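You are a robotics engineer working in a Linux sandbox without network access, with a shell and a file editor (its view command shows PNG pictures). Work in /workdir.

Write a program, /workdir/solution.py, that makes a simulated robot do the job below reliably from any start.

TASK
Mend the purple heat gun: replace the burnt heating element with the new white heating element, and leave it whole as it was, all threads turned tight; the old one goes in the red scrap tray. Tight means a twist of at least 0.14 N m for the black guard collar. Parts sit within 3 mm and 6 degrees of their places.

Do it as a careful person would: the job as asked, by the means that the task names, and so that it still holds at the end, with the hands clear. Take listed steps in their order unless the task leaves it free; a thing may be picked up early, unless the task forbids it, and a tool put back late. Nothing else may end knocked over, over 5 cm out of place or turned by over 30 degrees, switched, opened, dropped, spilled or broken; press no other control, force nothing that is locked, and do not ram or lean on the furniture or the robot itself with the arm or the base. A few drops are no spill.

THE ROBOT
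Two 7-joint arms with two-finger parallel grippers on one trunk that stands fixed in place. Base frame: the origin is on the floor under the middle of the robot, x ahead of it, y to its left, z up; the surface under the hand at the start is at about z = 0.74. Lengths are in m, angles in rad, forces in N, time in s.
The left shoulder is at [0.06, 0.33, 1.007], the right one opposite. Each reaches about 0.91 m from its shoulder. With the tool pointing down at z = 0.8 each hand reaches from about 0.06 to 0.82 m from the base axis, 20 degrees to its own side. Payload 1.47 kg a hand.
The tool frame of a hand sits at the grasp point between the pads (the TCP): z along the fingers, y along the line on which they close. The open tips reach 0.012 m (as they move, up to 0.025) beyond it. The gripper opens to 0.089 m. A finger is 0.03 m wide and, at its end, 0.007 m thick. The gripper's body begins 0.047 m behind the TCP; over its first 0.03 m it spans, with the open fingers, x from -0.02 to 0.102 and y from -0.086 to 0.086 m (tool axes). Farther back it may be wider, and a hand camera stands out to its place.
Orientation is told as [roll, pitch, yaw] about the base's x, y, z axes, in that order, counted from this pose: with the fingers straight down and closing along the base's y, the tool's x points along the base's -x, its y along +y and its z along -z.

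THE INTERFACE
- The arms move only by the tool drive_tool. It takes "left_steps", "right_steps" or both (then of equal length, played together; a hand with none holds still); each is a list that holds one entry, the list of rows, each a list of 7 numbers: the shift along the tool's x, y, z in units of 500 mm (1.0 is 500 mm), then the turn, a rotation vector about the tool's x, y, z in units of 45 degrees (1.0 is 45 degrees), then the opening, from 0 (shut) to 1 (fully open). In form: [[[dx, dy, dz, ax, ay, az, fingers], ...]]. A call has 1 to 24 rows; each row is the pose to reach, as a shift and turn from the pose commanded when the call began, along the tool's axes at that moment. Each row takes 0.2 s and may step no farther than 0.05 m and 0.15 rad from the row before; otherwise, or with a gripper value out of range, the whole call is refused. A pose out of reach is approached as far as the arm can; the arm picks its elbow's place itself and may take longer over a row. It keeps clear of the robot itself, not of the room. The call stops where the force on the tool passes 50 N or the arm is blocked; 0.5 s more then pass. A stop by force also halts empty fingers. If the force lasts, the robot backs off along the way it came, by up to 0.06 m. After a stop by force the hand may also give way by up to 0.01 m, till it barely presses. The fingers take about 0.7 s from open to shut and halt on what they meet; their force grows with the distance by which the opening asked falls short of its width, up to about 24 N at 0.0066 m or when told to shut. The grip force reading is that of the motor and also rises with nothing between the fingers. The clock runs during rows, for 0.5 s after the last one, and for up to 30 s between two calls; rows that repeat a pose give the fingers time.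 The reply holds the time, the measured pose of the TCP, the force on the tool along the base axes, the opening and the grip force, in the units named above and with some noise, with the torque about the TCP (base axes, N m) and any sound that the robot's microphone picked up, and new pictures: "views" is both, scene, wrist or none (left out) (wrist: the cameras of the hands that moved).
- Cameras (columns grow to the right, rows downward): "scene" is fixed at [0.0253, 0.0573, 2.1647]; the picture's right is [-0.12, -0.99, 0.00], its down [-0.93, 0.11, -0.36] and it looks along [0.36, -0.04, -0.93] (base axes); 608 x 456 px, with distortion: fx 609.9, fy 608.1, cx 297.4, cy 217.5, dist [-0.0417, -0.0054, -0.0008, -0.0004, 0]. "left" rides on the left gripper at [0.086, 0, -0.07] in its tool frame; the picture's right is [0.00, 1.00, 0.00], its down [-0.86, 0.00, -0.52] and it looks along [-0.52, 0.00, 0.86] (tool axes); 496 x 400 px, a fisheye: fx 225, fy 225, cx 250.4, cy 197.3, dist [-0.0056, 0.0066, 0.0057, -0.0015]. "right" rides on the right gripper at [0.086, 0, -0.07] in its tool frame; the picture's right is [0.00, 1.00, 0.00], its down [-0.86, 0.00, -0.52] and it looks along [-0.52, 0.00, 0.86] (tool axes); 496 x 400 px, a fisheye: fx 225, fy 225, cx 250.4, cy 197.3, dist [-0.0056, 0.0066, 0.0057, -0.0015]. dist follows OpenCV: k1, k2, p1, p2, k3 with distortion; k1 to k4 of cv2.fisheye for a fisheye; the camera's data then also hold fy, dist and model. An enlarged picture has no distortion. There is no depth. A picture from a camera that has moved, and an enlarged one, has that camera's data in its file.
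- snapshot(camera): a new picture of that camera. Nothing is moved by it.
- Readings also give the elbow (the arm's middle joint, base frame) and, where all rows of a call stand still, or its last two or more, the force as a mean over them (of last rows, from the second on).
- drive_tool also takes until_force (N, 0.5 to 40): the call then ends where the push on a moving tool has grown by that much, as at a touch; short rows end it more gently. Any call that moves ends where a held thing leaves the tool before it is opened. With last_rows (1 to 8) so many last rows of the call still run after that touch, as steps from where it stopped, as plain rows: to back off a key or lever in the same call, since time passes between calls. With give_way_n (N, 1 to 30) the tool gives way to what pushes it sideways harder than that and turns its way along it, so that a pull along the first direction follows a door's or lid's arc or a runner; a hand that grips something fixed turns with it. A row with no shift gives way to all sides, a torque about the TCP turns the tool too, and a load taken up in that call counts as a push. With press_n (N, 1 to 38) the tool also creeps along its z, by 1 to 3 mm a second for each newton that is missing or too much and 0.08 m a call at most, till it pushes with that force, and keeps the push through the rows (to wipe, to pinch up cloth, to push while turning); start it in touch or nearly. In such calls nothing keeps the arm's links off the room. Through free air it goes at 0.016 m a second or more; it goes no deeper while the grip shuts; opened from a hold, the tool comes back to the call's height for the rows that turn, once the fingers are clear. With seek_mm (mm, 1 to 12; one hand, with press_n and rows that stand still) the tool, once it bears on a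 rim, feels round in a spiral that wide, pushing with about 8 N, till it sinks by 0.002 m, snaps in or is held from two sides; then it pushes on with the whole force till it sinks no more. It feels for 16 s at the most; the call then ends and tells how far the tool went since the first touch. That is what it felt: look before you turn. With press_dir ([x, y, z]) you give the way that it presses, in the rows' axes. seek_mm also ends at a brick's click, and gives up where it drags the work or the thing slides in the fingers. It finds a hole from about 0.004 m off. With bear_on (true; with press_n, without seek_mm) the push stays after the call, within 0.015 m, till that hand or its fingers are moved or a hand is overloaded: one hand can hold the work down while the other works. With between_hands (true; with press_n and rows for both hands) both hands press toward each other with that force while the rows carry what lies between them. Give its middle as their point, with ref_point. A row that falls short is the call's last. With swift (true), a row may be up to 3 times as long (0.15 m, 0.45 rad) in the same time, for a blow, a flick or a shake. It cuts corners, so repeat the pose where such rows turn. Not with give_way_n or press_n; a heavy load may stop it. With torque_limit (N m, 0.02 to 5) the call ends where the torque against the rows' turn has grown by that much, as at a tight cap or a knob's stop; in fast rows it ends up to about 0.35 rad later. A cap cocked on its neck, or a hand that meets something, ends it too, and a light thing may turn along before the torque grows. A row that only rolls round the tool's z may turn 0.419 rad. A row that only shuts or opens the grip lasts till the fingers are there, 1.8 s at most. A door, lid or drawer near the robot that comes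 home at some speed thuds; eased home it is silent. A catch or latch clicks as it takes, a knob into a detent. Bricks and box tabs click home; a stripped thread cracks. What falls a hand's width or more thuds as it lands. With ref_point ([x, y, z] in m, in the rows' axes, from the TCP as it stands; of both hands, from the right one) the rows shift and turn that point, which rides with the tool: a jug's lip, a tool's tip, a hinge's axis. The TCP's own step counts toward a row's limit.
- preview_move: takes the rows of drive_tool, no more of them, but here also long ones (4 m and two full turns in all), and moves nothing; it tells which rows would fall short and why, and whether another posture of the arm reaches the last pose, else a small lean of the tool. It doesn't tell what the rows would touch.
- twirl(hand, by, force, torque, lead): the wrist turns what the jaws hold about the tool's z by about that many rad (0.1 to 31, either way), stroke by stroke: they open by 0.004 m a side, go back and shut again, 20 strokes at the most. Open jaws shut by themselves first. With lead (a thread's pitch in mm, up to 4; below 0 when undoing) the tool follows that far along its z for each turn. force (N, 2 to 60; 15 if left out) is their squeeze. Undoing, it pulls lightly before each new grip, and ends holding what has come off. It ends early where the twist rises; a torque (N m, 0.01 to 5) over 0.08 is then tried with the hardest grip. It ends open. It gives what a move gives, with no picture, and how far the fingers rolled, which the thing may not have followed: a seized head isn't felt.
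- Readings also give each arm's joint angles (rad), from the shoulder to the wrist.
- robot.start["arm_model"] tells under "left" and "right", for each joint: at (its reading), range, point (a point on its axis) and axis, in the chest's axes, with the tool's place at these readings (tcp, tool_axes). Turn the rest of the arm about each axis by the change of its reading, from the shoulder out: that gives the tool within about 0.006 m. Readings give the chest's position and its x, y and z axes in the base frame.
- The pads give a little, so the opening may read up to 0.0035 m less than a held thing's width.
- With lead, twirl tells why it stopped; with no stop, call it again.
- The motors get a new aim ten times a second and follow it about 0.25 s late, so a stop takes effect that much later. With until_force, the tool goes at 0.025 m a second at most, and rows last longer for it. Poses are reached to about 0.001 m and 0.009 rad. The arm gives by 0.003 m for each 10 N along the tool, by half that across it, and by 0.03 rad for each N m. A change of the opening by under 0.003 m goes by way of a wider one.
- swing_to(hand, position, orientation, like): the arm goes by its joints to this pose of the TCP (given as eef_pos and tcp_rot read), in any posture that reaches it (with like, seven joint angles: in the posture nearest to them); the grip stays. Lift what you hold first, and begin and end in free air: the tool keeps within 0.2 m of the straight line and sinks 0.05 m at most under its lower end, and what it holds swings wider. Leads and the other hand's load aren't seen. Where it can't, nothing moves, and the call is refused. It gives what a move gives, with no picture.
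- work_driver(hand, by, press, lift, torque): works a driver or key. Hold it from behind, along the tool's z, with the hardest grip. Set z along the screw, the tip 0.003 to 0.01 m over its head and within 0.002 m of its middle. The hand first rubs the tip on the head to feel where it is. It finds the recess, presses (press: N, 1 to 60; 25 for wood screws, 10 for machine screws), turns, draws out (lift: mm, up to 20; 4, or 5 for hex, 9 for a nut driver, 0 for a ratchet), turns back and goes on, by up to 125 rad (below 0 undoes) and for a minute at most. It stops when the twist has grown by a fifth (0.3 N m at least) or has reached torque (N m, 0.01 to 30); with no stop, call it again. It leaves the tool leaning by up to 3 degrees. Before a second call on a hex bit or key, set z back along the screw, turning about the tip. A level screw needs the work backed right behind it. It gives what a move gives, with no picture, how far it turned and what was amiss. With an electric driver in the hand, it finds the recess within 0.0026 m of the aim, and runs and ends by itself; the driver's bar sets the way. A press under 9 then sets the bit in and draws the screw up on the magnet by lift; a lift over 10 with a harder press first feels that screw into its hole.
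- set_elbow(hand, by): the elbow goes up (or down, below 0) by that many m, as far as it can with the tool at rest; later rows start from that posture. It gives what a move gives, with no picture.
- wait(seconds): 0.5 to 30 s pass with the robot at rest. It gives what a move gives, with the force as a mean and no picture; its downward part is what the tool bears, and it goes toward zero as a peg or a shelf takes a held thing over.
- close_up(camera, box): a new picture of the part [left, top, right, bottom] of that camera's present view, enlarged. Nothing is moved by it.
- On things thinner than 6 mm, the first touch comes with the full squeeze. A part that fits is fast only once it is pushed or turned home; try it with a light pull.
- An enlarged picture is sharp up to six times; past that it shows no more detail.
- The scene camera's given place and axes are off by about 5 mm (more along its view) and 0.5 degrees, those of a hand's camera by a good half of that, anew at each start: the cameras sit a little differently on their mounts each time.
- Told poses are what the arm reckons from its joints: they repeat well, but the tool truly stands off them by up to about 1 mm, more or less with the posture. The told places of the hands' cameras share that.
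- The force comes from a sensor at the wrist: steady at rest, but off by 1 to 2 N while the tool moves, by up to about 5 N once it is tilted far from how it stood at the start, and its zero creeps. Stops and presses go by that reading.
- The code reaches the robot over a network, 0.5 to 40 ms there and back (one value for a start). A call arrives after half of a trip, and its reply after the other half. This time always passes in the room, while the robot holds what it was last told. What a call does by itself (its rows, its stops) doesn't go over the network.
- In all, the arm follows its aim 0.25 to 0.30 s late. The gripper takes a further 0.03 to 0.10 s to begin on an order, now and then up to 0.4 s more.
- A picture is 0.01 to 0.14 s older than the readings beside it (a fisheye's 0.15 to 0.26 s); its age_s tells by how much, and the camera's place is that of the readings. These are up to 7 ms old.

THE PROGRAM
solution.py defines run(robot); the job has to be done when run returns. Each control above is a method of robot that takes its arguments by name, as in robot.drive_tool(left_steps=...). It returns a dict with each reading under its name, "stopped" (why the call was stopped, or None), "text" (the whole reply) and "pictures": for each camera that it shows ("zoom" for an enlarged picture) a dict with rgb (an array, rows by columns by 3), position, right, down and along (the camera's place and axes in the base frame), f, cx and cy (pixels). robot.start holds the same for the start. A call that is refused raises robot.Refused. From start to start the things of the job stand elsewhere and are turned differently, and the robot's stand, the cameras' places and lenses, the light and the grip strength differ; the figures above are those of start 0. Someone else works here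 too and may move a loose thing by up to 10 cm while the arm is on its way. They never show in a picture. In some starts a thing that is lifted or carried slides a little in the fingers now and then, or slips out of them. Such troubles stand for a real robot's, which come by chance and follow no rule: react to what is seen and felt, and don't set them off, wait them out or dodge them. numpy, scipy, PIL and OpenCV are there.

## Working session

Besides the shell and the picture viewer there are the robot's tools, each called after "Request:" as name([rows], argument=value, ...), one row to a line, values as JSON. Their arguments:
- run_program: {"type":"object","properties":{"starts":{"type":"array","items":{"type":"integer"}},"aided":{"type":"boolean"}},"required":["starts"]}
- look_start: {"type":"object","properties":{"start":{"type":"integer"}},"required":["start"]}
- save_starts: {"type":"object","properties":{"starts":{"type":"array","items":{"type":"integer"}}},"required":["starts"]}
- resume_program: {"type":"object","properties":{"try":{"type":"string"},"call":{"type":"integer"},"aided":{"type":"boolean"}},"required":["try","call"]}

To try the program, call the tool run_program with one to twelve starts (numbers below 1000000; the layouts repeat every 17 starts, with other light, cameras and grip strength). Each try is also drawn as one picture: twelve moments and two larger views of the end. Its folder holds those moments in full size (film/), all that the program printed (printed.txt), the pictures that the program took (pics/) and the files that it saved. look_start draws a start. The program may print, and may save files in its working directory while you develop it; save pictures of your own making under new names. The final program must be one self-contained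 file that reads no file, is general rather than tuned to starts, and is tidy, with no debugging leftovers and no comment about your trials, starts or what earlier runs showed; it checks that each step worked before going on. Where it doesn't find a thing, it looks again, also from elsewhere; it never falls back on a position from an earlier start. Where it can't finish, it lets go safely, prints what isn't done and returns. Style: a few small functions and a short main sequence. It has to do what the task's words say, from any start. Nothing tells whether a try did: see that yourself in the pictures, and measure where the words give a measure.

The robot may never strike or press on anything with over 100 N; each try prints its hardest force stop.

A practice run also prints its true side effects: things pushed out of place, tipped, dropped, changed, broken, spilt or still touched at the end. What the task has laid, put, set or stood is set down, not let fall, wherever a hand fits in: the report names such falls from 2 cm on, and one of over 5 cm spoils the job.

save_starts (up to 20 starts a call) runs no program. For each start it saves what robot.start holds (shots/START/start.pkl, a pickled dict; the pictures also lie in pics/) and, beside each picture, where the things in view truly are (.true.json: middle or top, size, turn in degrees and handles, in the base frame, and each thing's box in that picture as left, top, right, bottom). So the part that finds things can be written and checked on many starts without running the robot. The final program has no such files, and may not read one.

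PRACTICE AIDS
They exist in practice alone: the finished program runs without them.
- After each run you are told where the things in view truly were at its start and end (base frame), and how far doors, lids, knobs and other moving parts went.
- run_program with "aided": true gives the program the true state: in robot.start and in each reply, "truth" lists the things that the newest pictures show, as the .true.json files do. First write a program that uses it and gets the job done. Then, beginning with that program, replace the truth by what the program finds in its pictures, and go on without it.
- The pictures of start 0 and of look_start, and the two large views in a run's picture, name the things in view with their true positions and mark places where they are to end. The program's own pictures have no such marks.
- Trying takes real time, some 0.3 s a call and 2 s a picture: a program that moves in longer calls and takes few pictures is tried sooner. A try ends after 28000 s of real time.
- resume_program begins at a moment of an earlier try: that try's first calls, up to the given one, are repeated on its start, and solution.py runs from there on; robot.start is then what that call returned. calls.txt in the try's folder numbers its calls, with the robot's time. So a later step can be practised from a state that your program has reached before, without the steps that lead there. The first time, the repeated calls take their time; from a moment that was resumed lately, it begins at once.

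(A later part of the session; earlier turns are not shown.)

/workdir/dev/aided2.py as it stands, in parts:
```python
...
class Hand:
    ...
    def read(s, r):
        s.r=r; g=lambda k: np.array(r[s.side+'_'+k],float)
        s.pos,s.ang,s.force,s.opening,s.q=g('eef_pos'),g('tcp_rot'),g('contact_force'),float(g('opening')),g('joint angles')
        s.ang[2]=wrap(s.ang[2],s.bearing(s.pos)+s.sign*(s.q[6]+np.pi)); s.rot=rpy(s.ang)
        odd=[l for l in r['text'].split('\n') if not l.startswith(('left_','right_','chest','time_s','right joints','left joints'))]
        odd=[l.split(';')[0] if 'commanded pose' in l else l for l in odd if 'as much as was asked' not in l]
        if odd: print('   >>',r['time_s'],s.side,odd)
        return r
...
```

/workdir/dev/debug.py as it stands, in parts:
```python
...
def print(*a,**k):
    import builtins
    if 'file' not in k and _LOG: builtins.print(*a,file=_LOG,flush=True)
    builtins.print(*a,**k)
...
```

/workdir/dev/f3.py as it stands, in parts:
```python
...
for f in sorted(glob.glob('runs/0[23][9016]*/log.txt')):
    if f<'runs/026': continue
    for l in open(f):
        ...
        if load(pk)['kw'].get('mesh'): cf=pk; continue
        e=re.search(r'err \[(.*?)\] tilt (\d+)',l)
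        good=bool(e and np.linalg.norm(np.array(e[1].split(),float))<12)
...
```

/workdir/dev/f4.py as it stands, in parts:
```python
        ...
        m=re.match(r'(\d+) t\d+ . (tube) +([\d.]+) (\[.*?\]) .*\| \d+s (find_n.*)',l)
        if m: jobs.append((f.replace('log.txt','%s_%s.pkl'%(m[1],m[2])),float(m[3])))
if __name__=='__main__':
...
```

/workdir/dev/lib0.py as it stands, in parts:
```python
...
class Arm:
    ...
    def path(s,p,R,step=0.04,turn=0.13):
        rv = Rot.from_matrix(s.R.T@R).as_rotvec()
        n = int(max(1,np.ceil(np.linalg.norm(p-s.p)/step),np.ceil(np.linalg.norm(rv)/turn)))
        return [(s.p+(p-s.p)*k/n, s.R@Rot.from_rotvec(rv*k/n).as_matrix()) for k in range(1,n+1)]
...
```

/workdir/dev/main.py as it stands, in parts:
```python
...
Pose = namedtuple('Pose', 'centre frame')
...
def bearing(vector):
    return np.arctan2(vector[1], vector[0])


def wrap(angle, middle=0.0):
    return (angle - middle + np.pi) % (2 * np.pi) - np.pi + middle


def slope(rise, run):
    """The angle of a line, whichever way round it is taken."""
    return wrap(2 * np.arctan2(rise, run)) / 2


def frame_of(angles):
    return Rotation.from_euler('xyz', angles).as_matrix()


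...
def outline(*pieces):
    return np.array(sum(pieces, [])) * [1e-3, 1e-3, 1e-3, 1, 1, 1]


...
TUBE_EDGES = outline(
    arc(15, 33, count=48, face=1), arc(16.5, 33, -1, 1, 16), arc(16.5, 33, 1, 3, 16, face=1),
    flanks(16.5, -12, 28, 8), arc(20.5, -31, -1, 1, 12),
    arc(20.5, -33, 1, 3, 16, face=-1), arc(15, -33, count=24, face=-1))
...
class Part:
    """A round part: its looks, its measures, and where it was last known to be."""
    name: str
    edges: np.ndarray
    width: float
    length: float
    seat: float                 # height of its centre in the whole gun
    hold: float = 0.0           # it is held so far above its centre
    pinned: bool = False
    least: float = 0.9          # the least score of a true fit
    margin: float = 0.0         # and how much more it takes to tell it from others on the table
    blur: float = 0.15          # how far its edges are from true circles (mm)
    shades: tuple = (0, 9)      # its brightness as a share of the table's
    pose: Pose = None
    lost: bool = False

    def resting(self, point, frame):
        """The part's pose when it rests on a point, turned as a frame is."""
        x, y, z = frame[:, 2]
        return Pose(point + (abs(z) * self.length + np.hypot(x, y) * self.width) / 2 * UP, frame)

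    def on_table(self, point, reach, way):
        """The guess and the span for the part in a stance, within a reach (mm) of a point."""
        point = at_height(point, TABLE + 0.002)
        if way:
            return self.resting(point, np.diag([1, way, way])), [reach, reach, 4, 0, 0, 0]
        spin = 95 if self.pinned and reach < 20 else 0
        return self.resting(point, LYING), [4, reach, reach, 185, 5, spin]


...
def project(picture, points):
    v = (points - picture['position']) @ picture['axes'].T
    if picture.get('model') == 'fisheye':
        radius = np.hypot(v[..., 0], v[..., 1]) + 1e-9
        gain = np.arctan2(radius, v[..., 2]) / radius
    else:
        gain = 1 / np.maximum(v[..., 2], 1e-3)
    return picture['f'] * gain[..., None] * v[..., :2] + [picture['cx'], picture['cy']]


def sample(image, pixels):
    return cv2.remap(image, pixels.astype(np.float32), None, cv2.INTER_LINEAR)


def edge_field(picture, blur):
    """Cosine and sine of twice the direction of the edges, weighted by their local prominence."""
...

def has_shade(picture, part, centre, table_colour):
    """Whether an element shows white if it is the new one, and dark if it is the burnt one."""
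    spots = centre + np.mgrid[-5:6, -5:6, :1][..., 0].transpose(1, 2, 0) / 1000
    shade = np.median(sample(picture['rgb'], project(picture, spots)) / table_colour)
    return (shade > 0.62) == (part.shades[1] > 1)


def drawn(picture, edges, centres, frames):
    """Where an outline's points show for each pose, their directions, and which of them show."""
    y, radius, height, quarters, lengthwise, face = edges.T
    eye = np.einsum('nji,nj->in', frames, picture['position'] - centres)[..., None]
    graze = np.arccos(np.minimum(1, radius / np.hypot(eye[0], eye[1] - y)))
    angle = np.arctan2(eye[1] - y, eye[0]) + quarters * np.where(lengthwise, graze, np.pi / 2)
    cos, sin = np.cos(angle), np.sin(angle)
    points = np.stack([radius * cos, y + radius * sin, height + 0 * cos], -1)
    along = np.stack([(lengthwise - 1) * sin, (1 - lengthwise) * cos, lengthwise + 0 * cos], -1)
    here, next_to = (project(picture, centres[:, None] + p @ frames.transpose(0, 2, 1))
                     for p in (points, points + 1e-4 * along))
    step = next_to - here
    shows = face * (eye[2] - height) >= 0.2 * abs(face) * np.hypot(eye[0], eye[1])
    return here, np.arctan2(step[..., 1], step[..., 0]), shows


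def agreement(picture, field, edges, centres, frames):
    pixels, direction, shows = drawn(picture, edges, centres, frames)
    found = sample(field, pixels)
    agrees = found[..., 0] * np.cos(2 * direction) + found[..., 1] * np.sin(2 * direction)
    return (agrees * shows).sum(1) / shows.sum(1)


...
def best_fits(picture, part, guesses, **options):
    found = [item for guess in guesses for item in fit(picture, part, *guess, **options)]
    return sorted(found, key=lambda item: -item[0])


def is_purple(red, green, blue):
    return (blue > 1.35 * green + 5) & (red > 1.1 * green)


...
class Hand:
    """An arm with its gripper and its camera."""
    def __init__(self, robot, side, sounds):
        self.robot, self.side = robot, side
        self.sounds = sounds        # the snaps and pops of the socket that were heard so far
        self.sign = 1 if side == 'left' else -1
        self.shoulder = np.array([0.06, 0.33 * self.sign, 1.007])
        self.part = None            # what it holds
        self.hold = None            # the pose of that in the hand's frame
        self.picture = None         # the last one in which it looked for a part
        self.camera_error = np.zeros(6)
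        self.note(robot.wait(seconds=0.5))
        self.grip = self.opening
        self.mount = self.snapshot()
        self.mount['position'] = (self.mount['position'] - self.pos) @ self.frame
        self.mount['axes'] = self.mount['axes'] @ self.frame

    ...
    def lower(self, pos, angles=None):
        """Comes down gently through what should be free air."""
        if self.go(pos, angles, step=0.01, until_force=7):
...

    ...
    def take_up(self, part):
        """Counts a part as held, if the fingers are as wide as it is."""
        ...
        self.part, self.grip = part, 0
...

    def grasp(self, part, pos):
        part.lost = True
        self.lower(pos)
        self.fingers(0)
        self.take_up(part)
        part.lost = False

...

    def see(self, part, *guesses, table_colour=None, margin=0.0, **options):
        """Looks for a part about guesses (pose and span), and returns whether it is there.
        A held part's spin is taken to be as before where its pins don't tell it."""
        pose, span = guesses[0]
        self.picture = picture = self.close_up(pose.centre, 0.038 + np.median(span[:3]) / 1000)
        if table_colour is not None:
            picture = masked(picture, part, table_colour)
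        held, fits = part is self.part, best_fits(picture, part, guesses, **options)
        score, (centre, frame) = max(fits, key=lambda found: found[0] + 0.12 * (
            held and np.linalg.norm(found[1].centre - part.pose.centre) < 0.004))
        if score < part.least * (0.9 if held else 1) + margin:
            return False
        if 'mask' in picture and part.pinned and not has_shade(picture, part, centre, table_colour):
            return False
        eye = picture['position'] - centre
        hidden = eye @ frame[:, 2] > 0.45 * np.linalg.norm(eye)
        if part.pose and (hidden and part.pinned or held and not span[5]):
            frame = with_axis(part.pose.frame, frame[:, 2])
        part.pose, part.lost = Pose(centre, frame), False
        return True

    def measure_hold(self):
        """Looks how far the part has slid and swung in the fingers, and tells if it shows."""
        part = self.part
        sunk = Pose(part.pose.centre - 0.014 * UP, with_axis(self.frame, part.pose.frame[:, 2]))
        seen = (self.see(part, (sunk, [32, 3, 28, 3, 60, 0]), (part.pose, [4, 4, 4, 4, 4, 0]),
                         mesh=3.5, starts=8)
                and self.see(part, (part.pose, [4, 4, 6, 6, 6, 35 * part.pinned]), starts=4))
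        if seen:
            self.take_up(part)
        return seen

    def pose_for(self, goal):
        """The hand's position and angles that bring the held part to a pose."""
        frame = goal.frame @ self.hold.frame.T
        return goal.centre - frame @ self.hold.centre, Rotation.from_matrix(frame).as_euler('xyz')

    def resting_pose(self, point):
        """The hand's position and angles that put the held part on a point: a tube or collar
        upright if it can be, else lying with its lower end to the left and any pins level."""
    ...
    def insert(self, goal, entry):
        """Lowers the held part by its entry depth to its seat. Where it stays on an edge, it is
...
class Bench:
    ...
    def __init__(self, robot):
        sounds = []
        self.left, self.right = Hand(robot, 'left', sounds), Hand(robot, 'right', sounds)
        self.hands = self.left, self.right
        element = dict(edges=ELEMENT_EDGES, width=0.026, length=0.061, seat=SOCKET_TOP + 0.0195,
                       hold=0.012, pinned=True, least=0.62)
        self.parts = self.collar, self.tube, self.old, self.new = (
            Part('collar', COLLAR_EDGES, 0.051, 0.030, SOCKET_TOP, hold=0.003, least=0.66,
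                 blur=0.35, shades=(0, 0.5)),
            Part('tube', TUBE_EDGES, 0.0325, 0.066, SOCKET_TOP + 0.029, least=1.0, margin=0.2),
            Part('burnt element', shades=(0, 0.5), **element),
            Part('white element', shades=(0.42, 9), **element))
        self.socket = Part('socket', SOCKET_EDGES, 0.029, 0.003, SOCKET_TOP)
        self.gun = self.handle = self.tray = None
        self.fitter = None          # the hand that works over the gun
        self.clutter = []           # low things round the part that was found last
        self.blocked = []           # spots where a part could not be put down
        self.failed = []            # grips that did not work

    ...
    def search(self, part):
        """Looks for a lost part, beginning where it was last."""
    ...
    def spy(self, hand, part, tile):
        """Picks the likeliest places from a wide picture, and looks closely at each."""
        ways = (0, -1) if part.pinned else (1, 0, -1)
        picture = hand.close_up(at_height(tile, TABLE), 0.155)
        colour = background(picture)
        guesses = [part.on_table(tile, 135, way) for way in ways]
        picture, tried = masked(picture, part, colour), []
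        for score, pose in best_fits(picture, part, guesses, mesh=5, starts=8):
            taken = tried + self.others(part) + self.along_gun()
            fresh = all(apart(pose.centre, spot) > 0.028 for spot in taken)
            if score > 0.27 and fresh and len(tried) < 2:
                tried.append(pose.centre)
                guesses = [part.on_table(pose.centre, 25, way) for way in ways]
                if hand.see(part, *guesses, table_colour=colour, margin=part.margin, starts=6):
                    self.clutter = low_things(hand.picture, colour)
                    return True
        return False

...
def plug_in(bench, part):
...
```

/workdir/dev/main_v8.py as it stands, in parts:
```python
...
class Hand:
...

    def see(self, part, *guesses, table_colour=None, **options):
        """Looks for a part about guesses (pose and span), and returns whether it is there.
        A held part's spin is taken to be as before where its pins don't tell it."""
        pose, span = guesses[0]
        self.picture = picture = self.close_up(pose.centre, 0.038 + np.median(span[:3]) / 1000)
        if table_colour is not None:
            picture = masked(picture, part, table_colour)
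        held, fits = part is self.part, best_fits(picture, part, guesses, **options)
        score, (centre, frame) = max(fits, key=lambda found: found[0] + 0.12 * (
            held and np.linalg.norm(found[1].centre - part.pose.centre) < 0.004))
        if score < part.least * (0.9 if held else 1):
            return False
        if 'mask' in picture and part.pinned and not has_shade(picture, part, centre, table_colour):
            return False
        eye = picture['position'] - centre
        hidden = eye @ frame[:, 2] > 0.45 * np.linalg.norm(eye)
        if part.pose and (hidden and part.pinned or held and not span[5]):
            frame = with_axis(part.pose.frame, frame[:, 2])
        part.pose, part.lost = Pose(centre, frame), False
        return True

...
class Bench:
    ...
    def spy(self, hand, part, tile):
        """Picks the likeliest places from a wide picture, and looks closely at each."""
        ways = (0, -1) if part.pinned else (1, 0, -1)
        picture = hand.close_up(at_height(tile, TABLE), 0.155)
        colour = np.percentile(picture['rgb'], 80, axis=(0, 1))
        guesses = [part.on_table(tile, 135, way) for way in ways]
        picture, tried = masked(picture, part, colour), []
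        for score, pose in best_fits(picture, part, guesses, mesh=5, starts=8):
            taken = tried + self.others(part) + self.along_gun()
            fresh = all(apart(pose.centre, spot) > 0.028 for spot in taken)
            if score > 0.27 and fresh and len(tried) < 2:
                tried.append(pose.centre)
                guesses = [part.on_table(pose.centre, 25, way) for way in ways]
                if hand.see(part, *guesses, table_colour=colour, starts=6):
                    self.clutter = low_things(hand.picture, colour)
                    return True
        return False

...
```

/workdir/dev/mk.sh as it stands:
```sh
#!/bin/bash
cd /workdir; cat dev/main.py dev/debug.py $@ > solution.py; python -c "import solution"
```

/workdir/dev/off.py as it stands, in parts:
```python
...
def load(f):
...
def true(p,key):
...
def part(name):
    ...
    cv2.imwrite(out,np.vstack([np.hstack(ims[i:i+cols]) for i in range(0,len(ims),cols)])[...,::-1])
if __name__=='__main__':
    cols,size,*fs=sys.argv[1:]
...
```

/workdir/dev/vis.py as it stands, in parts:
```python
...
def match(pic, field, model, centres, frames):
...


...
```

View /workdir/dev/m0.png

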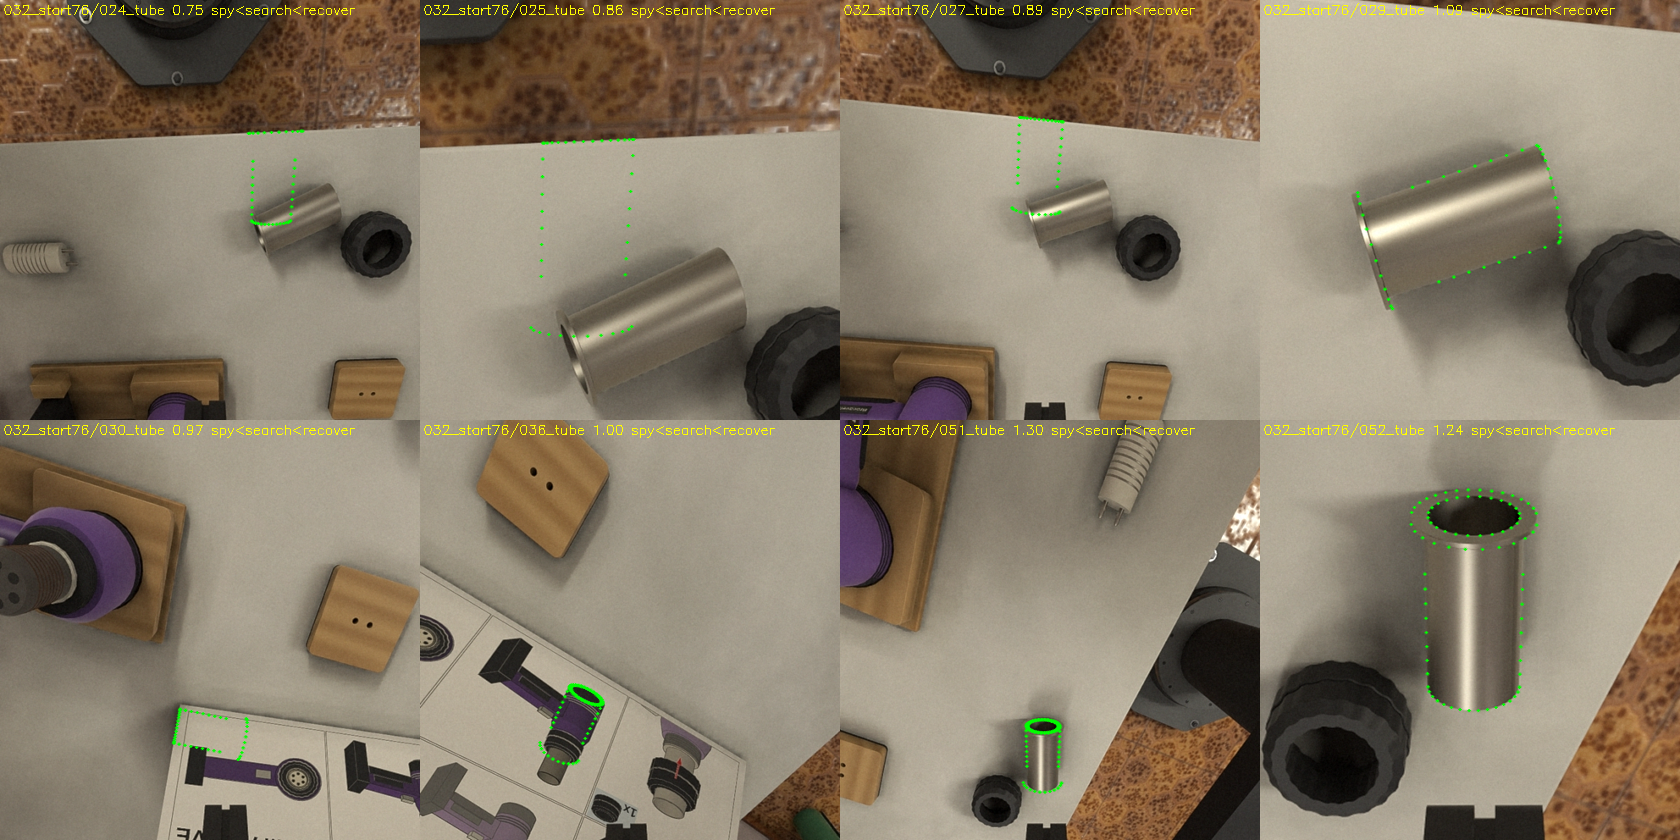

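```bash
cd /workdir; cat > dev/f5.py <<'P'
from off import *
import re
SIDE=outline(*[[(0,16.5,h,q,1,0) for h in np.linspace(-26,28,8)] for q in (-.6,-.45,-.3,-.15,0,.15,.3,.45,.6)])
def per(p,edges,pose,blur=0.15):
    ppm=p['f']/np.linalg.norm(pose[0]-p['position'])/1000
    field=edge_field(p,max(0.7,blur*ppm))
    px,d,sh=drawn(p,edges,pose[0][None],pose[1][None]); f=sample(field,px)
    return (f[...,0]*np.cos(2*d)+f[...,1]*np.sin(2*d))[0],sh[0]
rows=[]
for f in sorted(glob.glob('runs/0[23][90126]*/log.txt')):
    if f<'runs/026': continue
    for l in open(f):
        m=re.match(r'(\d+) t\d+ . (tube) +([\d.]+) (\[.*?\]) .*\| \d+s ((spy|confirm).*)',l)
        if not m: continue
        pk=f.replace('log.txt','%s_%s.pkl'%(m[1],m[2])); p=load(pk)
        if p['kw'].get('mesh'): continue
        e=re.search(r'err \[(.*?)\] tilt (\d+)',l)
        good=bool(e and np.linalg.norm(np.array(e[1].split(),float))<12)
        if m[6]=='confirm' and not 60<int(e[2])<120: continue
        if good or float(m[3])>0.75:
            s,pose=p['out'][0]; a,sh=per(p,TUBE_EDGES,pose); b,_=per(p,SIDE,pose,0.6)
            rows.append((good,round(float(np.minimum(a[sh],1).mean()),2),float(m[3]),round(float((a[sh]>0.3).mean()),2),round(float(b.mean()),2),round(float(pose[1][2,2]),1),pk[5:-4],m[6]))
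for r in sorted(rows): print(r)
P
python dev/f5.py
```

```text
(False, 0.37, 0.76, 0.45, -0.08, 0.1, '032_start76/044_tube', 'spy')
(False, 0.37, 0.8, 0.36, 0.0, 0.0, '031_start65/055_tube', 'spy')
(False, 0.38, 0.79, 0.39, -0.03, -0.1, '032_start76/034_tube', 'spy')
(False, 0.38, 0.81, 0.41, 0.01, 0.0, '032_start76/041_tube', 'spy')
(False, 0.38, 0.85, 0.39, 0.0, -0.0, '031_start65/024_tube', 'spy')
(False, 0.39, 0.77, 0.43, -0.03, -0.0, '031_start65/037_tube', 'spy')
(False, 0.41, 0.83, 0.41, -0.01, -0.0, '031_start65/025_tube', 'spy')
(False, 0.41, 0.83, 0.43, -0.01, 0.0, '031_start65/021_tube', 'spy')
(False, 0.42, 0.84, 0.43, -0.02, 0.0, '032_start76/028_tube', 'spy')
(False, 0.43, 0.88, 0.5, 0.06, -0.0, '029_start8/031_tube', 'spy')
(False, 0.44, 0.84, 0.48, 0.09, -0.0, '032_start76/032_tube', 'spy')
(False, 0.44, 0.86, 0.45, -0.03, 0.0, '032_start76/025_tube', 'spy')
(False, 0.44, 0.89, 0.45, -0.01, -0.0, '031_start65/036_tube', 'spy')
(False, 0.44, 0.89, 0.5, 0.0, -0.0, '029_start8/024_tube', 'spy')
(False, 0.44, 0.94, 0.43, 0.01, 0.1, '031_start65/030_tube', 'spy')
(False, 0.45, 0.9, 0.45, -0.0, -0.0, '029_start8/025_tube', 'spy')
(False, 0.46, 0.81, 0.5, -0.31, 1.0, '031_start65/049_tube', 'spy')
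(False, 0.48, 0.89, 0.5, -0.0, 0.1, '031_start65/042_tube', 'spy')
(False, 0.49, 0.84, 0.57, -0.12, -0.1, '032_start76/043_tube', 'spy')
(False, 0.49, 0.88, 0.57, 0.03, -0.0, '032_start76/040_tube', 'spy')
(False, 0.5, 0.91, 0.5, 0.0, 0.1, '031_start65/033_tube', 'spy')
(False, 0.51, 0.92, 0.5, 0.06, -0.0, '031_start65/048_tube', 'spy')
(False, 0.53, 0.82, 0.57, 0.01, 0.0, '032_start76/031_tube', 'spy')
(False, 0.55, 0.86, 0.57, 0.03, 0.0, '029_start8/030_tube', 'spy')
(False, 0.55, 0.89, 0.59, 0.19, 0.1, '032_start76/037_tube', 'spy')
(False, 0.56, 0.91, 0.57, 0.0, 0.0, '031_start65/031_tube', 'spy')
(False, 0.57, 1.02, 0.59, 0.0, 0.1, '031_start65/057_tube', 'spy')
(True, 0.71, 1.11, 0.73, 0.18, -0.1, '029_start8/050_tube', 'confirm')
(True, 0.71, 1.24, 0.75, 0.41, -0.1, '032_start76/052_tube', 'spy')
(True, 0.77, 1.23, 0.82, 0.23, -0.1, '032_start76/069_tube', 'confirm')
(True, 0.77, 1.41, 0.8, 0.35, -0.1, '032_start76/066_tube', 'confirm')
(True, 0.81, 1.09, 0.89, 0.39, -0.0, '032_start76/029_tube', 'spy')
(True, 0.85, 1.41, 0.92, 0.0, 1.0, '031_start67/038_tube', 'spy')
(True, 0.86, 1.47, 0.9, -0.05, 1.0, '030_start51/037_tube', 'spy')
(True, 0.87, 1.49, 0.92, -0.01, 1.0, '031_start63/043_tube', 'spy')
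(True, 0.92, 1.6, 0.95, 0.62, -0.1, '029_start8/033_tube', 'spy')
(True, 0.92, 1.61, 0.97, -0.09, 1.0, '026_start15/024_tube', 'spy')
(True, 0.93, 1.37, 0.99, -0.0, 1.0, '030_start54/040_tube', 'spy')
(True, 0.93, 1.48, 0.97, 0.01, 1.0, '031_start72/046_tube', 'spy')
(True, 0.94, 1.79, 1.0, 0.38, -0.1, '029_start8/047_tube', 'confirm')
```

```bash
cd /workdir; cat > dev/f6.py <<'P'
from off import *
import re
from multiprocessing import Pool
def agreement(picture, field, edges, centres, frames):
    pixels, direction, shows = drawn(picture, edges, centres, frames)
    found = sample(field, pixels)
    agrees = found[..., 0] * np.cos(2 * direction) + found[..., 1] * np.sin(2 * direction)
    return (np.minimum(agrees,CAP[0]) * shows).sum(1) / shows.sum(1)
M.agreement=agreement; CAP=[0]
def job(pk):
    p=load(pk); g=[(Pose(*a),b) for a,b in p['guesses']]; T=true(p,'steel'); res=[]
    inside=bool(T and abs(np.array(T['centre'])-g[0][0].centre)[:2].max()<g[0][1][0]/1000 and T['centre'][2]<0.8)
    for CAP[0] in (9,0.8):
        out=best_fits(p,part('tube'),g,**p['kw'])
        ok=[bool(T and np.linalg.norm(o[1].centre-T['centre'])<0.02) for o in out]
        res.append((round(float(max([o[0] for o,k in zip(out,ok) if k],default=0)),2),round(float(max([o[0] for o,k in zip(out,ok) if not k],default=0)),2)))
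    return bool(p['kw'].get('mesh')),inside,res,pk[5:-4]
jobs=[]
for f in sorted(glob.glob('runs/0[23][90126]*/log.txt')):
    if f<'runs/026': continue
    for l in open(f):
        m=re.match(r'(\d+) t\d+ . (tube) +([\d.]+) (\[.*?\]) .*\| \d+s ((spy).*)',l)
        if not m: continue
        pk=f.replace('log.txt','%s_%s.pkl'%(m[1],m[2])); p=load(pk); T=true(p,'steel')
        inside=T and abs(np.array(T['centre'])-p['guesses'][0][0][0])[:2].max()<p['guesses'][0][1][0]/1000 and T['centre'][2]<0.8
        if inside or not p['kw'].get('mesh') and float(m[3])>0.8: jobs.append(pk)
if __name__=='__main__':
    with Pool(2) as P:
        for r in sorted(P.map(job,jobs)): print(r)
P
time python dev/f6.py
```

```text
(False, False, [(0.0, 0.81), (0.0, 0.31)], '032_start76/041_tube')
(False, False, [(0.0, 0.81), (0.0, 0.44)], '031_start65/049_tube')
(False, False, [(0.0, 0.82), (0.0, 0.49)], '032_start76/031_tube')
(False, False, [(0.0, 0.83), (0.0, 0.35)], '031_start65/025_tube')
(False, False, [(0.0, 0.83), (0.0, 0.36)], '031_start65/021_tube')
(False, False, [(0.0, 0.84), (0.0, 0.37)], '032_start76/028_tube')
(False, False, [(0.0, 0.84), (0.0, 0.41)], '032_start76/032_tube')
(False, False, [(0.0, 0.84), (0.0, 0.43)], '032_start76/043_tube')
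(False, False, [(0.0, 0.85), (0.0, 0.33)], '031_start65/024_tube')
(False, False, [(0.0, 0.86), (0.0, 0.47)], '029_start8/030_tube')
(False, False, [(0.0, 0.86), (0.36, 0.4)], '032_start76/025_tube')
(False, False, [(0.0, 0.88), (0.0, 0.42)], '029_start8/031_tube')
(False, False, [(0.0, 0.88), (0.0, 0.44)], '032_start76/040_tube')
(False, False, [(0.0, 0.89), (0.0, 0.37)], '029_start8/024_tube')
(False, False, [(0.0, 0.89), (0.0, 0.39)], '031_start65/036_tube')
(False, False, [(0.0, 0.89), (0.0, 0.4)], '031_start65/042_tube')
(False, False, [(0.0, 0.89), (0.0, 0.47)], '032_start76/037_tube')
(False, False, [(0.0, 0.9), (0.0, 0.37)], '029_start8/025_tube')
(False, False, [(0.0, 0.91), (0.0, 0.46)], '031_start65/033_tube')
(False, False, [(0.0, 0.91), (0.0, 0.52)], '031_start65/031_tube')
(False, False, [(0.0, 0.92), (0.0, 0.45)], '031_start65/048_tube')
(False, False, [(0.0, 0.94), (0.0, 0.39)], '031_start65/030_tube')
(False, False, [(0.0, 1.02), (0.0, 0.5)], '031_start65/057_tube')
(False, True, [(1.09, 0.48), (0.7, 0.19)], '032_start76/029_tube')
(False, True, [(1.24, 0.27), (0.62, 0.23)], '032_start76/052_tube')
(False, True, [(1.37, 0.47), (0.77, 0.3)], '030_start54/040_tube')
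(False, True, [(1.41, 0.43), (0.71, 0.24)], '031_start67/038_tube')
(False, True, [(1.47, 0.48), (0.7, 0.27)], '030_start51/037_tube')
(False, True, [(1.48, 0.48), (0.76, 0.38)], '031_start72/046_tube')
(False, True, [(1.49, 0.38), (0.71, 0.23)], '031_start63/043_tube')
(False, True, [(1.6, 0.29), (0.76, 0.25)], '029_start8/033_tube')
(False, True, [(1.61, 0.48), (0.76, 0.0)], '026_start15/024_tube')
(True, True, [(0.71, 0.75), (0.48, 0.46)], '032_start76/024_tube')
(True, True, [(0.85, 0.89), (0.56, 0.49)], '032_start76/027_tube')
(True, True, [(1.3, 0.81), (0.68, 0.51)], '032_start76/051_tube')
(True, True, [(1.32, 0.88), (0.75, 0.42)], '030_start54/039_tube')
(True, True, [(1.33, 0.88), (0.76, 0.51)], '030_start51/036_tube')
(True, True, [(1.34, 0.8), (0.76, 0.52)], '031_start63/042_tube')
(True, True, [(1.36, 0.9), (0.69, 0.48)], '031_start67/037_tube')
(True, True, [(1.41, 0.79), (0.78, 0.42)], '026_start15/023_tube')
(True, True, [(1.49, 0.93), (0.76, 0.46)], '029_start8/032_tube')
(True, True, [(1.5, 1.06), (0.77, 0.61)], '031_start72/045_tube')
real	3m21.204s
user	5m45.185s
sys	0m1.708s
```

```bash
cd /workdir; cat > dev/f7.py <<'P'
from off import *
import re
from multiprocessing import Pool
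def per(p,edges,pose,field):
    px,d,sh=drawn(p,edges,pose[0][None],pose[1][None]); f=sample(field,px)
    return (f[...,0]*np.cos(2*d)+f[...,1]*np.sin(2*d))[0][sh[0]]
def job(pk):
    p=load(pk); T=true(p,'steel')
    ppm=p['f']/np.linalg.norm(p['guesses'][0][0][0]-p['position'])/1000
    field=edge_field(p,max(0.7,0.15*ppm))
    o=[(float(np.minimum(per(p,TUBE_EDGES,pose,field),1).mean()),s,float(np.linalg.norm(pose[0]-T['centre'])*1000) if T else 999) for s,pose in p['out']]
    b=max(o); return round(b[0],2),round(float(b[1]),2),round(b[2],1),round(o[0][2],1),round(float(np.linalg.norm(p['out'][o.index(b)][1][0]-p['out'][0][1][0])*1000),2),pk[5:-4],p['who'][:20],p['kw'].get('mesh')
jobs=[f for f in sorted(glob.glob('runs/0[23][90126]*/*_tube.pkl')) if f>'runs/026']
if __name__=='__main__':
    with Pool(2) as P: R=P.map(job,jobs)
    T=sorted(r for r in R if r[2]<13); F=sorted((r for r in R if r[2]>=13),reverse=True)
    print(len(T),len(F))
    for r in T[:14]: print('T',r)
    for r in F[:14]: print('F',r)
    for r in sorted(T,key=lambda r:-r[4])[:10]: print('D',r)
P
time python dev/f7.py
```

```text
764 77
T (0.56, 0.71, 3.4, 40.7, 38.89, '032_start76/024_tube', 'spy<search<recover', 5)
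T (0.57, 0.85, 3.6, 43.5, 42.52, '032_start76/027_tube', 'spy<search<recover', 5)
T (0.71, 1.02, 4.6, 4.6, 0.0, '031_start60/001_tube', 'find_nozzle<survey', 4)
T (0.71, 1.11, 4.7, 4.7, 0.0, '029_start8/050_tube', 'confirm<close_in<pic', None)
T (0.71, 1.18, 5.9, 5.9, 0.0, '031_start62/001_tube', 'find_nozzle<survey', 4)
T (0.71, 1.24, 1.9, 1.9, 0.03, '032_start76/052_tube', 'spy<search<recover', None)
T (0.71, 1.33, 8.0, 8.0, 0.0, '031_start72/011_tube', 'calibrate<survey', None)
T (0.72, 1.31, 1.3, 1.4, 1.14, '032_start75/011_tube', 'calibrate<survey', None)
T (0.73, 1.26, 4.7, 4.7, 0.01, '031_start72/006_tube', 'calibrate<survey', None)
T (0.73, 1.34, 5.3, 5.3, 0.0, '032_start74/005_tube', 'calibrate<survey', None)
T (0.73, 1.37, 4.0, 4.0, 0.0, '030_start51/003_tube', 'calibrate<survey', None)
T (0.74, 1.28, 5.3, 5.3, 0.0, '031_start62/003_tube', 'calibrate<survey', None)
T (0.74, 1.39, 3.8, 3.8, 0.0, '029_start33/002_tube', 'calibrate<survey', None)
T (0.74, 1.39, 4.9, 4.9, 0.0, '031_start73/011_tube', 'calibrate<survey', None)
F (0.67, 0.92, 239.3, 369.7, 152.7, '029_start8/029_tube', 'spy<search<recover', 5)
F (0.64, 0.84, 197.0, 317.0, 152.33, '032_start76/030_tube', 'spy<search<recover', 5)
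F (0.63, 0.89, 251.5, 295.0, 204.16, '031_start65/029_tube', 'spy<search<recover', 5)
F (0.62, 1.02, 177.1, 177.1, 0.0, '031_start65/047_tube', 'spy<search<recover', 5)
F (0.61, 1.04, 247.3, 247.3, 0.0, '031_start65/032_tube', 'spy<search<recover', 5)
F (0.58, 0.83, 243.4, 215.1, 141.23, '029_start8/026_tube', 'spy<search<recover', 5)
F (0.57, 1.02, 250.7, 250.7, 0.05, '031_start65/057_tube', 'spy<search<recover', None)
F (0.57, 1.0, 250.6, 250.6, 0.0, '031_start65/056_tube', 'spy<search<recover', 5)
F (0.57, 0.84, 336.6, 385.5, 93.09, '032_start76/036_tube', 'spy<search<recover', 5)
F (0.57, 0.81, 225.6, 176.2, 147.11, '032_start76/039_tube', 'spy<search<recover', 5)
F (0.56, 0.95, 249.0, 249.0, 0.0, '029_start8/023_tube', 'spy<search<recover', 5)
F (0.56, 0.91, 250.8, 250.8, 0.0, '031_start65/031_tube', 'spy<search<recover', None)
F (0.56, 0.89, 376.0, 375.5, 1.77, '032_start76/037_tube', 'spy<search<recover', None)
F (0.55, 0.86, 361.0, 361.0, 0.0, '029_start8/030_tube', 'spy<search<recover', None)
D (0.57, 0.85, 3.6, 43.5, 42.52, '032_start76/027_tube', 'spy<search<recover', 5)
D (0.56, 0.71, 3.4, 40.7, 38.89, '032_start76/024_tube', 'spy<search<recover', 5)
D (0.79, 1.13, 3.4, 1.1, 4.04, '032_start76/069_tube', 'confirm<close_in<pic', None)
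D (0.72, 1.31, 1.3, 1.4, 1.14, '032_start75/011_tube', 'calibrate<survey', None)
D (0.93, 1.59, 0.8, 0.6, 0.22, '026_start35/041_tube', 'measure_hold<set_dow', 3.5)
D (0.93, 1.64, 0.4, 0.5, 0.2, '032_start78/019_tube', 'confirm<close_in<pic', None)
D (0.87, 1.32, 0.3, 0.4, 0.14, '030_start54/042_tube', 'measure_hold<insert<', 3.5)
D (0.85, 1.43, 6.2, 6.1, 0.1, '030_start51/001_tube', 'find_nozzle<survey', 4)
D (0.85, 1.45, 0.4, 0.4, 0.1, '029_start14/036_tube', 'measure_hold<insert<', 3.5)
D (0.9, 1.39, 10.5, 10.6, 0.1, '032_start78/001_tube', 'find_nozzle<survey', 4)
real	0m14.805s
user	0m22.424s
sys	0m4.861s
```

```bash
cd /workdir; python - <<'P'
s=open('dev/main.py').read()
def rep(a,b):
    global s
    assert s.count(a)==1,(s.count(a),a)
    s=s.replace(a,b)
rep('''    margin: float = 0.0         # and how much more it takes to tell it from others on the table
''','''    cover: float = 0.0          # the least share of its outline that shows when it is searched for
''')
rep("def see(self, part, *guesses, table_colour=None, margin=0.0, **options):","def see(self, part, *guesses, table_colour=None, **options):")
rep("if score < part.least * (0.9 if held else 1) + margin:","if score < part.least * (0.9 if held else 1):")
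rep("least=1.0, margin=0.2),","least=1.0, cover=0.63),")
rep("table_colour=colour, margin=part.margin, starts=6):","table_colour=colour, starts=6):")
rep("and len(tried) < 2:","and len(tried) < 3:")
a=s.index("def has_shade("); b=s.index("def drawn(")
s=s[:a]+s[b:]
rep('''def agreement(picture, field, edges, centres, frames):''','''def agreement(picture, field, edges, centres, frames, cap=np.inf):''')
rep("return (agrees * shows).sum(1) / shows.sum(1)","return (np.minimum(agrees, cap) * shows).sum(1) / shows.sum(1)")
rep('''def is_purple(red''','''def is_plausible(picture, part, centre, frame, table_colour):
    """Whether an element shows white if it is the new one and dark if it is the burnt one, and
    whether another part's fit rests on most of its outline rather than on one strong edge."""
    if part.pinned:
        spots = centre + np.mgrid[-5:6, -5:6, :1][..., 0].transpose(1, 2, 0) / 1000
        shade = np.median(sample(picture['rgb'], project(picture, spots)) / table_colour)
        return (shade > 0.62) == (part.shades[1] > 1)
    field = edge_field(picture, 0.7)
    return agreement(picture, field, part.edges, centre[None], frame[None], cap=1)[0] > part.cover


def is_purple(red''')
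rep("if 'mask' in picture and part.pinned and not has_shade(picture, part, centre, table_colour):","if 'mask' in picture and not is_plausible(picture, part, centre, frame, table_colour):")
open('dev/main.py','w').write(s)
P
awk 'length>100' dev/main.py; cat > dev/f8.py <<'P'
from off import *
import re
R=[]
for f in sorted(glob.glob('runs/0[23][90126]*/*_tube.pkl'))+sorted(glob.glob('runs/0[23][90126]*/*_collar.pkl')):
    if f<'runs/026': continue
    p=load(f)
    if not p['who'].startswith(('spy','fell')) or p['who'].startswith('spy') and p['kw'].get('mesh'): continue
    pt=part(p['tag']); T=true(p,'steel' if pt.name=='tube' else 'black g'); s,(c,fr)=p['out'][0]
    if s>0.8*pt.least: R.append((pt.name,bool(T and np.linalg.norm(c-T['centre'])<0.013),round(float(agreement(p,edge_field(p,0.7),pt.edges,c[None],fr[None],cap=1)[0]),2),round(float(s),2),f[5:-4],p['who'][:9]))
for r in sorted(R): print(r)
P
python dev/f8.py
```

```text
('collar', True, 0.7, 0.98, '031_start62/051_collar', 'spy<searc')
('collar', True, 0.85, 1.16, '029_start8/060_collar', 'spy<searc')
('tube', False, 0.38, 0.81, '032_start76/041_tube', 'spy<searc')
('tube', False, 0.38, 0.85, '031_start65/024_tube', 'spy<searc')
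('tube', False, 0.41, 0.83, '031_start65/021_tube', 'spy<searc')
('tube', False, 0.41, 0.83, '031_start65/025_tube', 'spy<searc')
('tube', False, 0.42, 0.84, '032_start76/028_tube', 'spy<searc')
('tube', False, 0.43, 0.88, '029_start8/031_tube', 'spy<searc')
('tube', False, 0.44, 0.84, '032_start76/032_tube', 'spy<searc')
('tube', False, 0.44, 0.86, '032_start76/025_tube', 'spy<searc')
('tube', False, 0.44, 0.89, '029_start8/024_tube', 'spy<searc')
('tube', False, 0.44, 0.89, '031_start65/036_tube', 'spy<searc')
('tube', False, 0.44, 0.94, '031_start65/030_tube', 'spy<searc')
('tube', False, 0.45, 0.9, '029_start8/025_tube', 'spy<searc')
('tube', False, 0.46, 0.81, '031_start65/049_tube', 'spy<searc')
('tube', False, 0.48, 0.89, '031_start65/042_tube', 'spy<searc')
('tube', False, 0.49, 0.84, '032_start76/043_tube', 'spy<searc')
('tube', False, 0.49, 0.88, '032_start76/040_tube', 'spy<searc')
('tube', False, 0.5, 0.91, '031_start65/033_tube', 'spy<searc')
('tube', False, 0.51, 0.92, '031_start65/048_tube', 'spy<searc')
('tube', False, 0.53, 0.82, '032_start76/031_tube', 'spy<searc')
('tube', False, 0.55, 0.86, '029_start8/030_tube', 'spy<searc')
('tube', False, 0.55, 0.89, '032_start76/037_tube', 'spy<searc')
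('tube', False, 0.56, 0.91, '031_start65/031_tube', 'spy<searc')
('tube', False, 0.57, 1.02, '031_start65/057_tube', 'spy<searc')
('tube', True, 0.71, 1.24, '032_start76/052_tube', 'spy<searc')
('tube', True, 0.81, 1.09, '032_start76/029_tube', 'spy<searc')
('tube', True, 0.85, 1.41, '031_start67/038_tube', 'spy<searc')
('tube', True, 0.86, 1.47, '030_start51/037_tube', 'spy<searc')
('tube', True, 0.87, 1.49, '031_start63/043_tube', 'spy<searc')
('tube', True, 0.92, 1.6, '029_start8/033_tube', 'spy<searc')
('tube', True, 0.92, 1.61, '026_start15/024_tube', 'spy<searc')
('tube', True, 0.93, 1.37, '030_start54/040_tube', 'spy<searc')
('tube', True, 0.93, 1.48, '031_start72/046_tube', 'spy<searc')
```

```bash
cd /workdir; cp dev/main.py dev/main_v10.py; sed -n 296,310p runs/032_start78/calls.txt | cut -c1-330; R=runs/032_start78; python dev/off.py 4 420 $R/029_socket.pkl $R/031_white.pkl $R/033_white.pkl $R/035_white.pkl $R/041_socket.pkl $R/043_white.pkl $R/045_white.pkl $R/028_white.pkl
```

```text
296 561.5 s drive_tool
297 562.5 s drive_tool
298 563.4 s drive_tool
299 564.4 s drive_tool
300 565.9 s drive_tool
301 567.7 s drive_tool
302 569.4 s drive_tool
303 571.2 s drive_tool
304 572.5 s drive_tool
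305 574.2 s drive_tool
306 577.0 s drive_tool
307 579.6 s drive_tool
308 581.3 s drive_tool
309 583.7 s swing_to
310 586.3 s drive_tool
```

View /workdir/dev/m0.png

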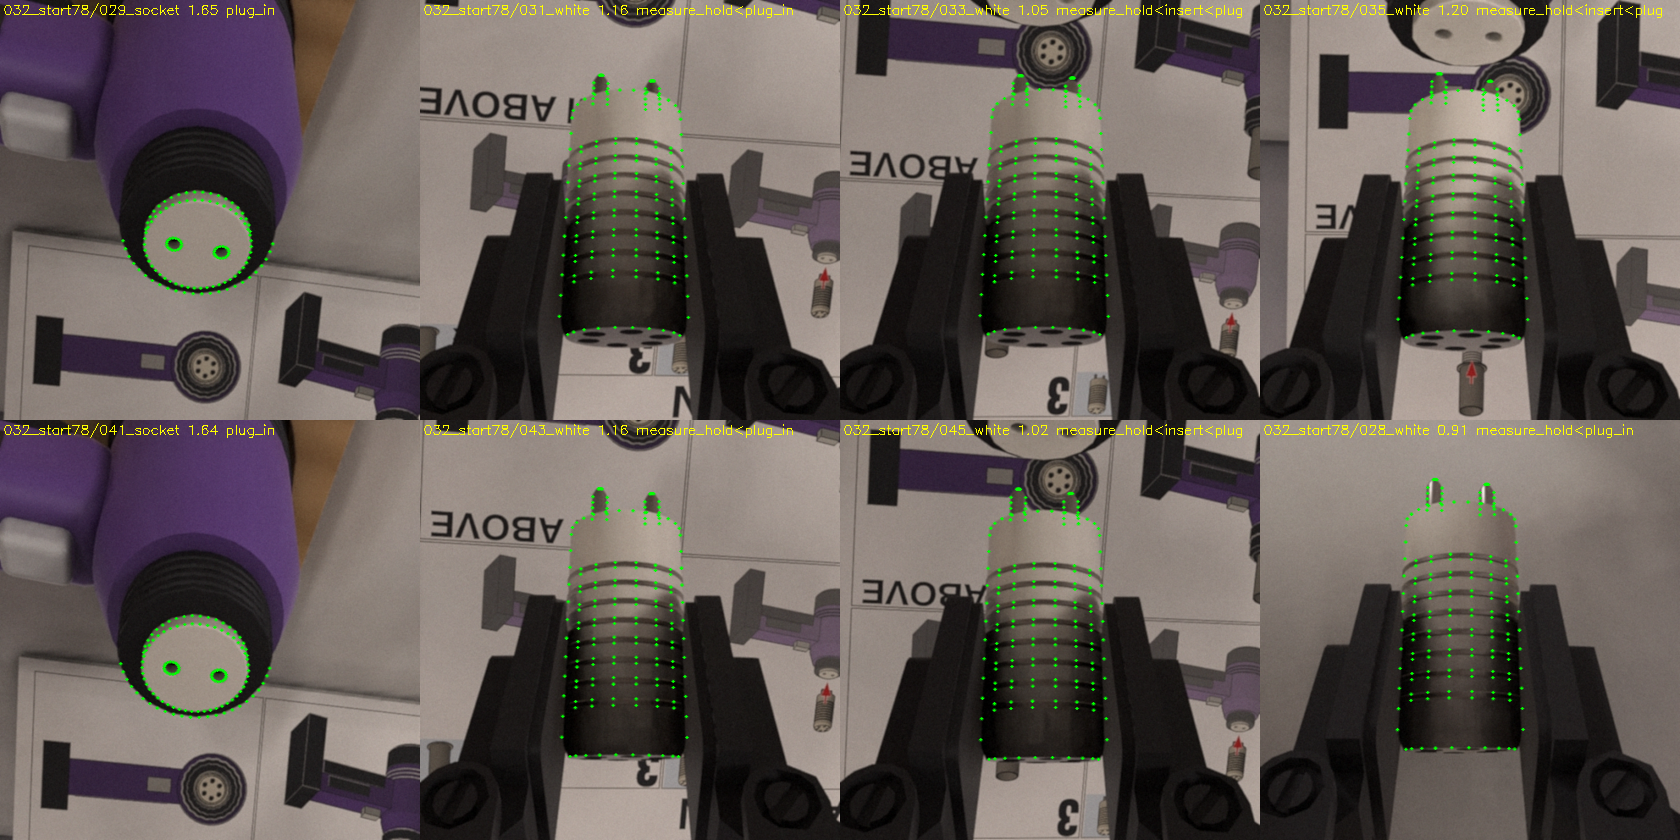

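```bash
cd /workdir; cat > dev/f9.py <<'P'
from off import *
import re
def spin(p,fr):
    # pins' direction in the camera-fixed hand frame
    z=fr[:,2]; right=p['axes'][0]; a=right-z*(right@z); a/=np.linalg.norm(a); b=np.cross(z,a)
    return np.degrees(slope(fr[:,1]@b,fr[:,1]@a))
for f in sorted(glob.glob('runs/0[23][9012]*/log.txt')):
    if f<'runs/029': continue
    row=[];tr=[];n=0;sock=[]
    for l in open(f):
        if 'sink<insert<plug_in' in l and 'touch' in l and '>>' not in l: n+=1; row.append('.')
        m=re.match(r'(\d+) t\d+ . (white|socket) +([\d.]+) (\[.*?\]) .*\| \d+s ((measure_hold<)?(insert<)?plug_in.*)',l)
        if not m: continue
        p=load(f.replace('log.txt','%s_%s.pkl'%(m[1],m[2])))
        fr=p['out'][0][1][1]
        if m[2]=='socket': row.append('S%.1f'%np.degrees(slope(fr[0,1],fr[1,1]))); continue
        if p['kw'].get('mesh'): continue
        T=true(p,'white'); t=''
        if T and T['tilt']<30:
            t='(%+.1f)'%np.degrees(wrap(2*(bearing(fr[:,1])-np.radians(T['yaw'])))/2)
        row.append('%.1f%s'%(spin(p,fr),t))
    print(f[5:-8].ljust(12),' '.join(row))
P
python dev/f9.py
```

```text
029_start14  13.7 S-0.6 5.0(-8.5) 13.2(-0.3) . . 0.7(+1.0) S-0.3 -0.2(+0.1) -0.5(-0.2) . .
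029_start33  11.8 S0.3 11.7(-0.6) 12.2(-0.1) .
029_start35  -4.2 S-0.7 -0.4(+4.1) -4.0(+0.9) .
029_start8   11.7 S-0.6 11.4(-0.1) 11.3(-0.2) .
030_start44  -11.6 S-1.0 -11.2(+0.3) -11.0(+0.6) .
030_start46  -12.9 S-0.1 -11.8(+1.0) -12.5(+0.2) . . .
030_start49  -4.3 S-0.2 1.3(+6.0) -6.2(-1.5) .
030_start51  -11.5 S-1.0 -10.5(+0.9) -11.0(+0.5) . .
030_start54  -11.5 S-0.7 -11.8(-0.3) -10.3(+1.2) . .
030_start57  11.9 15.2 S0.1 16.5(+0.3) 15.3(-0.9) .
031_start60  -19.1 S-0.2 -18.8(-0.6) -18.6(-0.3) .
031_start61  10.1 S-1.2 10.9(-0.3) 11.4(+0.3) .
031_start62  -10.8 S0.0 -11.2(-0.3) -11.1(-0.1) .
031_start63  -10.0 S-0.4 -10.0(+0.1) -11.4(-1.2) .
031_start64  10.7 S-0.8 7.5(-3.5) 11.3(+0.3) .
031_start65  
031_start66  8.3 S-0.4 4.0(-3.4) 6.6(-0.9) .
031_start67  14.0 S-0.2 8.9(-3.1) 12.0(-0.0) .
031_start69  18.0 S-0.3 17.7(-0.0) 17.5(-0.3) .
031_start70  12.8 S-0.3 11.4(-0.6) 11.7(-0.2) . .
031_start72  -10.3 S-0.6 -10.3(+1.0) -10.0(+1.3) .
031_start73  -11.5 S-0.3 -10.8(+0.6) -11.7(-0.3) . .
032_start65  11.7 S-0.4 3.7(-8.3) 11.5(-0.6) . .
032_start74  -10.9 S-0.3 -12.5(-0.8) -10.7(+1.0) .
032_start75  -10.7 S-0.5 -13.2(-2.9) -10.9(-0.5) .
032_start76  -10.9 S-0.2 -11.1(-0.4) -10.4(+0.2) .
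032_start77  -12.7 S-0.4 -12.2(+0.6) -12.1(+0.7) .
032_start78  -11.8 S-0.2 -10.9(-0.0) -4.6(+6.3) . . . . . . . . -15.6(-4.0) . . . . . . -10.7 S0.5 -11.4(+0.5) -10.5(+1.3) .
```

```bash
cd /workdir; python - <<'P'
s=open('dev/main.py').read()
def rep(a,b):
    global s
    assert s.count(a)==1,(s.count(a),a)
    s=s.replace(a,b)
rep('''        self.picture = None         # the last one''','''        self.spins = []             # how that seemed to be turned round its axis at each look
        self.picture = None         # the last one''')
rep('''        part.lost = True
        self.lower(pos)
''','''        part.lost, self.spins = True, []
        self.lower(pos)
''')
rep('''        if seen:
            self.take_up(part)
        return seen
''','''        if seen:
            self.take_up(part)
            self.steady_spin()
        return seen

    def steady_spin(self):
        """A part can't spin in the fingers, so the median of all looks at its spin is taken."""
        self.spins.append(slope(*self.hold.frame[1, :2]))
        error = np.median(wrap(2 * (self.spins[-1] - np.array(self.spins)))) / 2
        self.hold = Pose(self.hold.centre, self.hold.frame @ frame_of([0, 0, -error]))
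''')
open('dev/main.py','w').write(s)
P
awk 'length>100' dev/main.py; python - <<'P'
import sys; sys.path.insert(0,'dev')
from main import *
class H: pass
h=H(); h.spins=[]
for th in (10,11,4,100+90):
    h.hold=Pose(0,frame_of([0,0.6,0])@frame_of([0,0,np.radians(th)])); Hand.steady_spin(h)
    print(np.degrees(h.spins).round(1),np.degrees(slope(*h.hold.frame[1,:2])).round(1), h.hold.frame[:,2].round(2))
P
```

```text
[10.] 10.0 [0.56 0.   0.83]
[10. 11.] 10.5 [0.56 0.   0.83]
[10. 11.  4.] 10.0 [0.56 0.   0.83]
[10. 11.  4. 10.] 10.0 [0.56 0.   0.83]
```

```bash
cd /workdir; grep -n "steady_spin\|self.spins" dev/main.py; awk 'length>100' dev/main.py; cp dev/main.py dev/main_v10.py; dev/mk.sh; wc -l solution.py
```

```text
340:        self.spins = []             # how that seemed to be turned round its axis at each look
481:        part.lost, self.spins = True, []
554:            self.steady_spin()
557:    def steady_spin(self):
559:        self.spins.append(slope(*self.hold.frame[1, :2]))
560:        error = np.median(wrap(2 * (self.spins[-1] - np.array(self.spins)))) / 2
1215 solution.py
```

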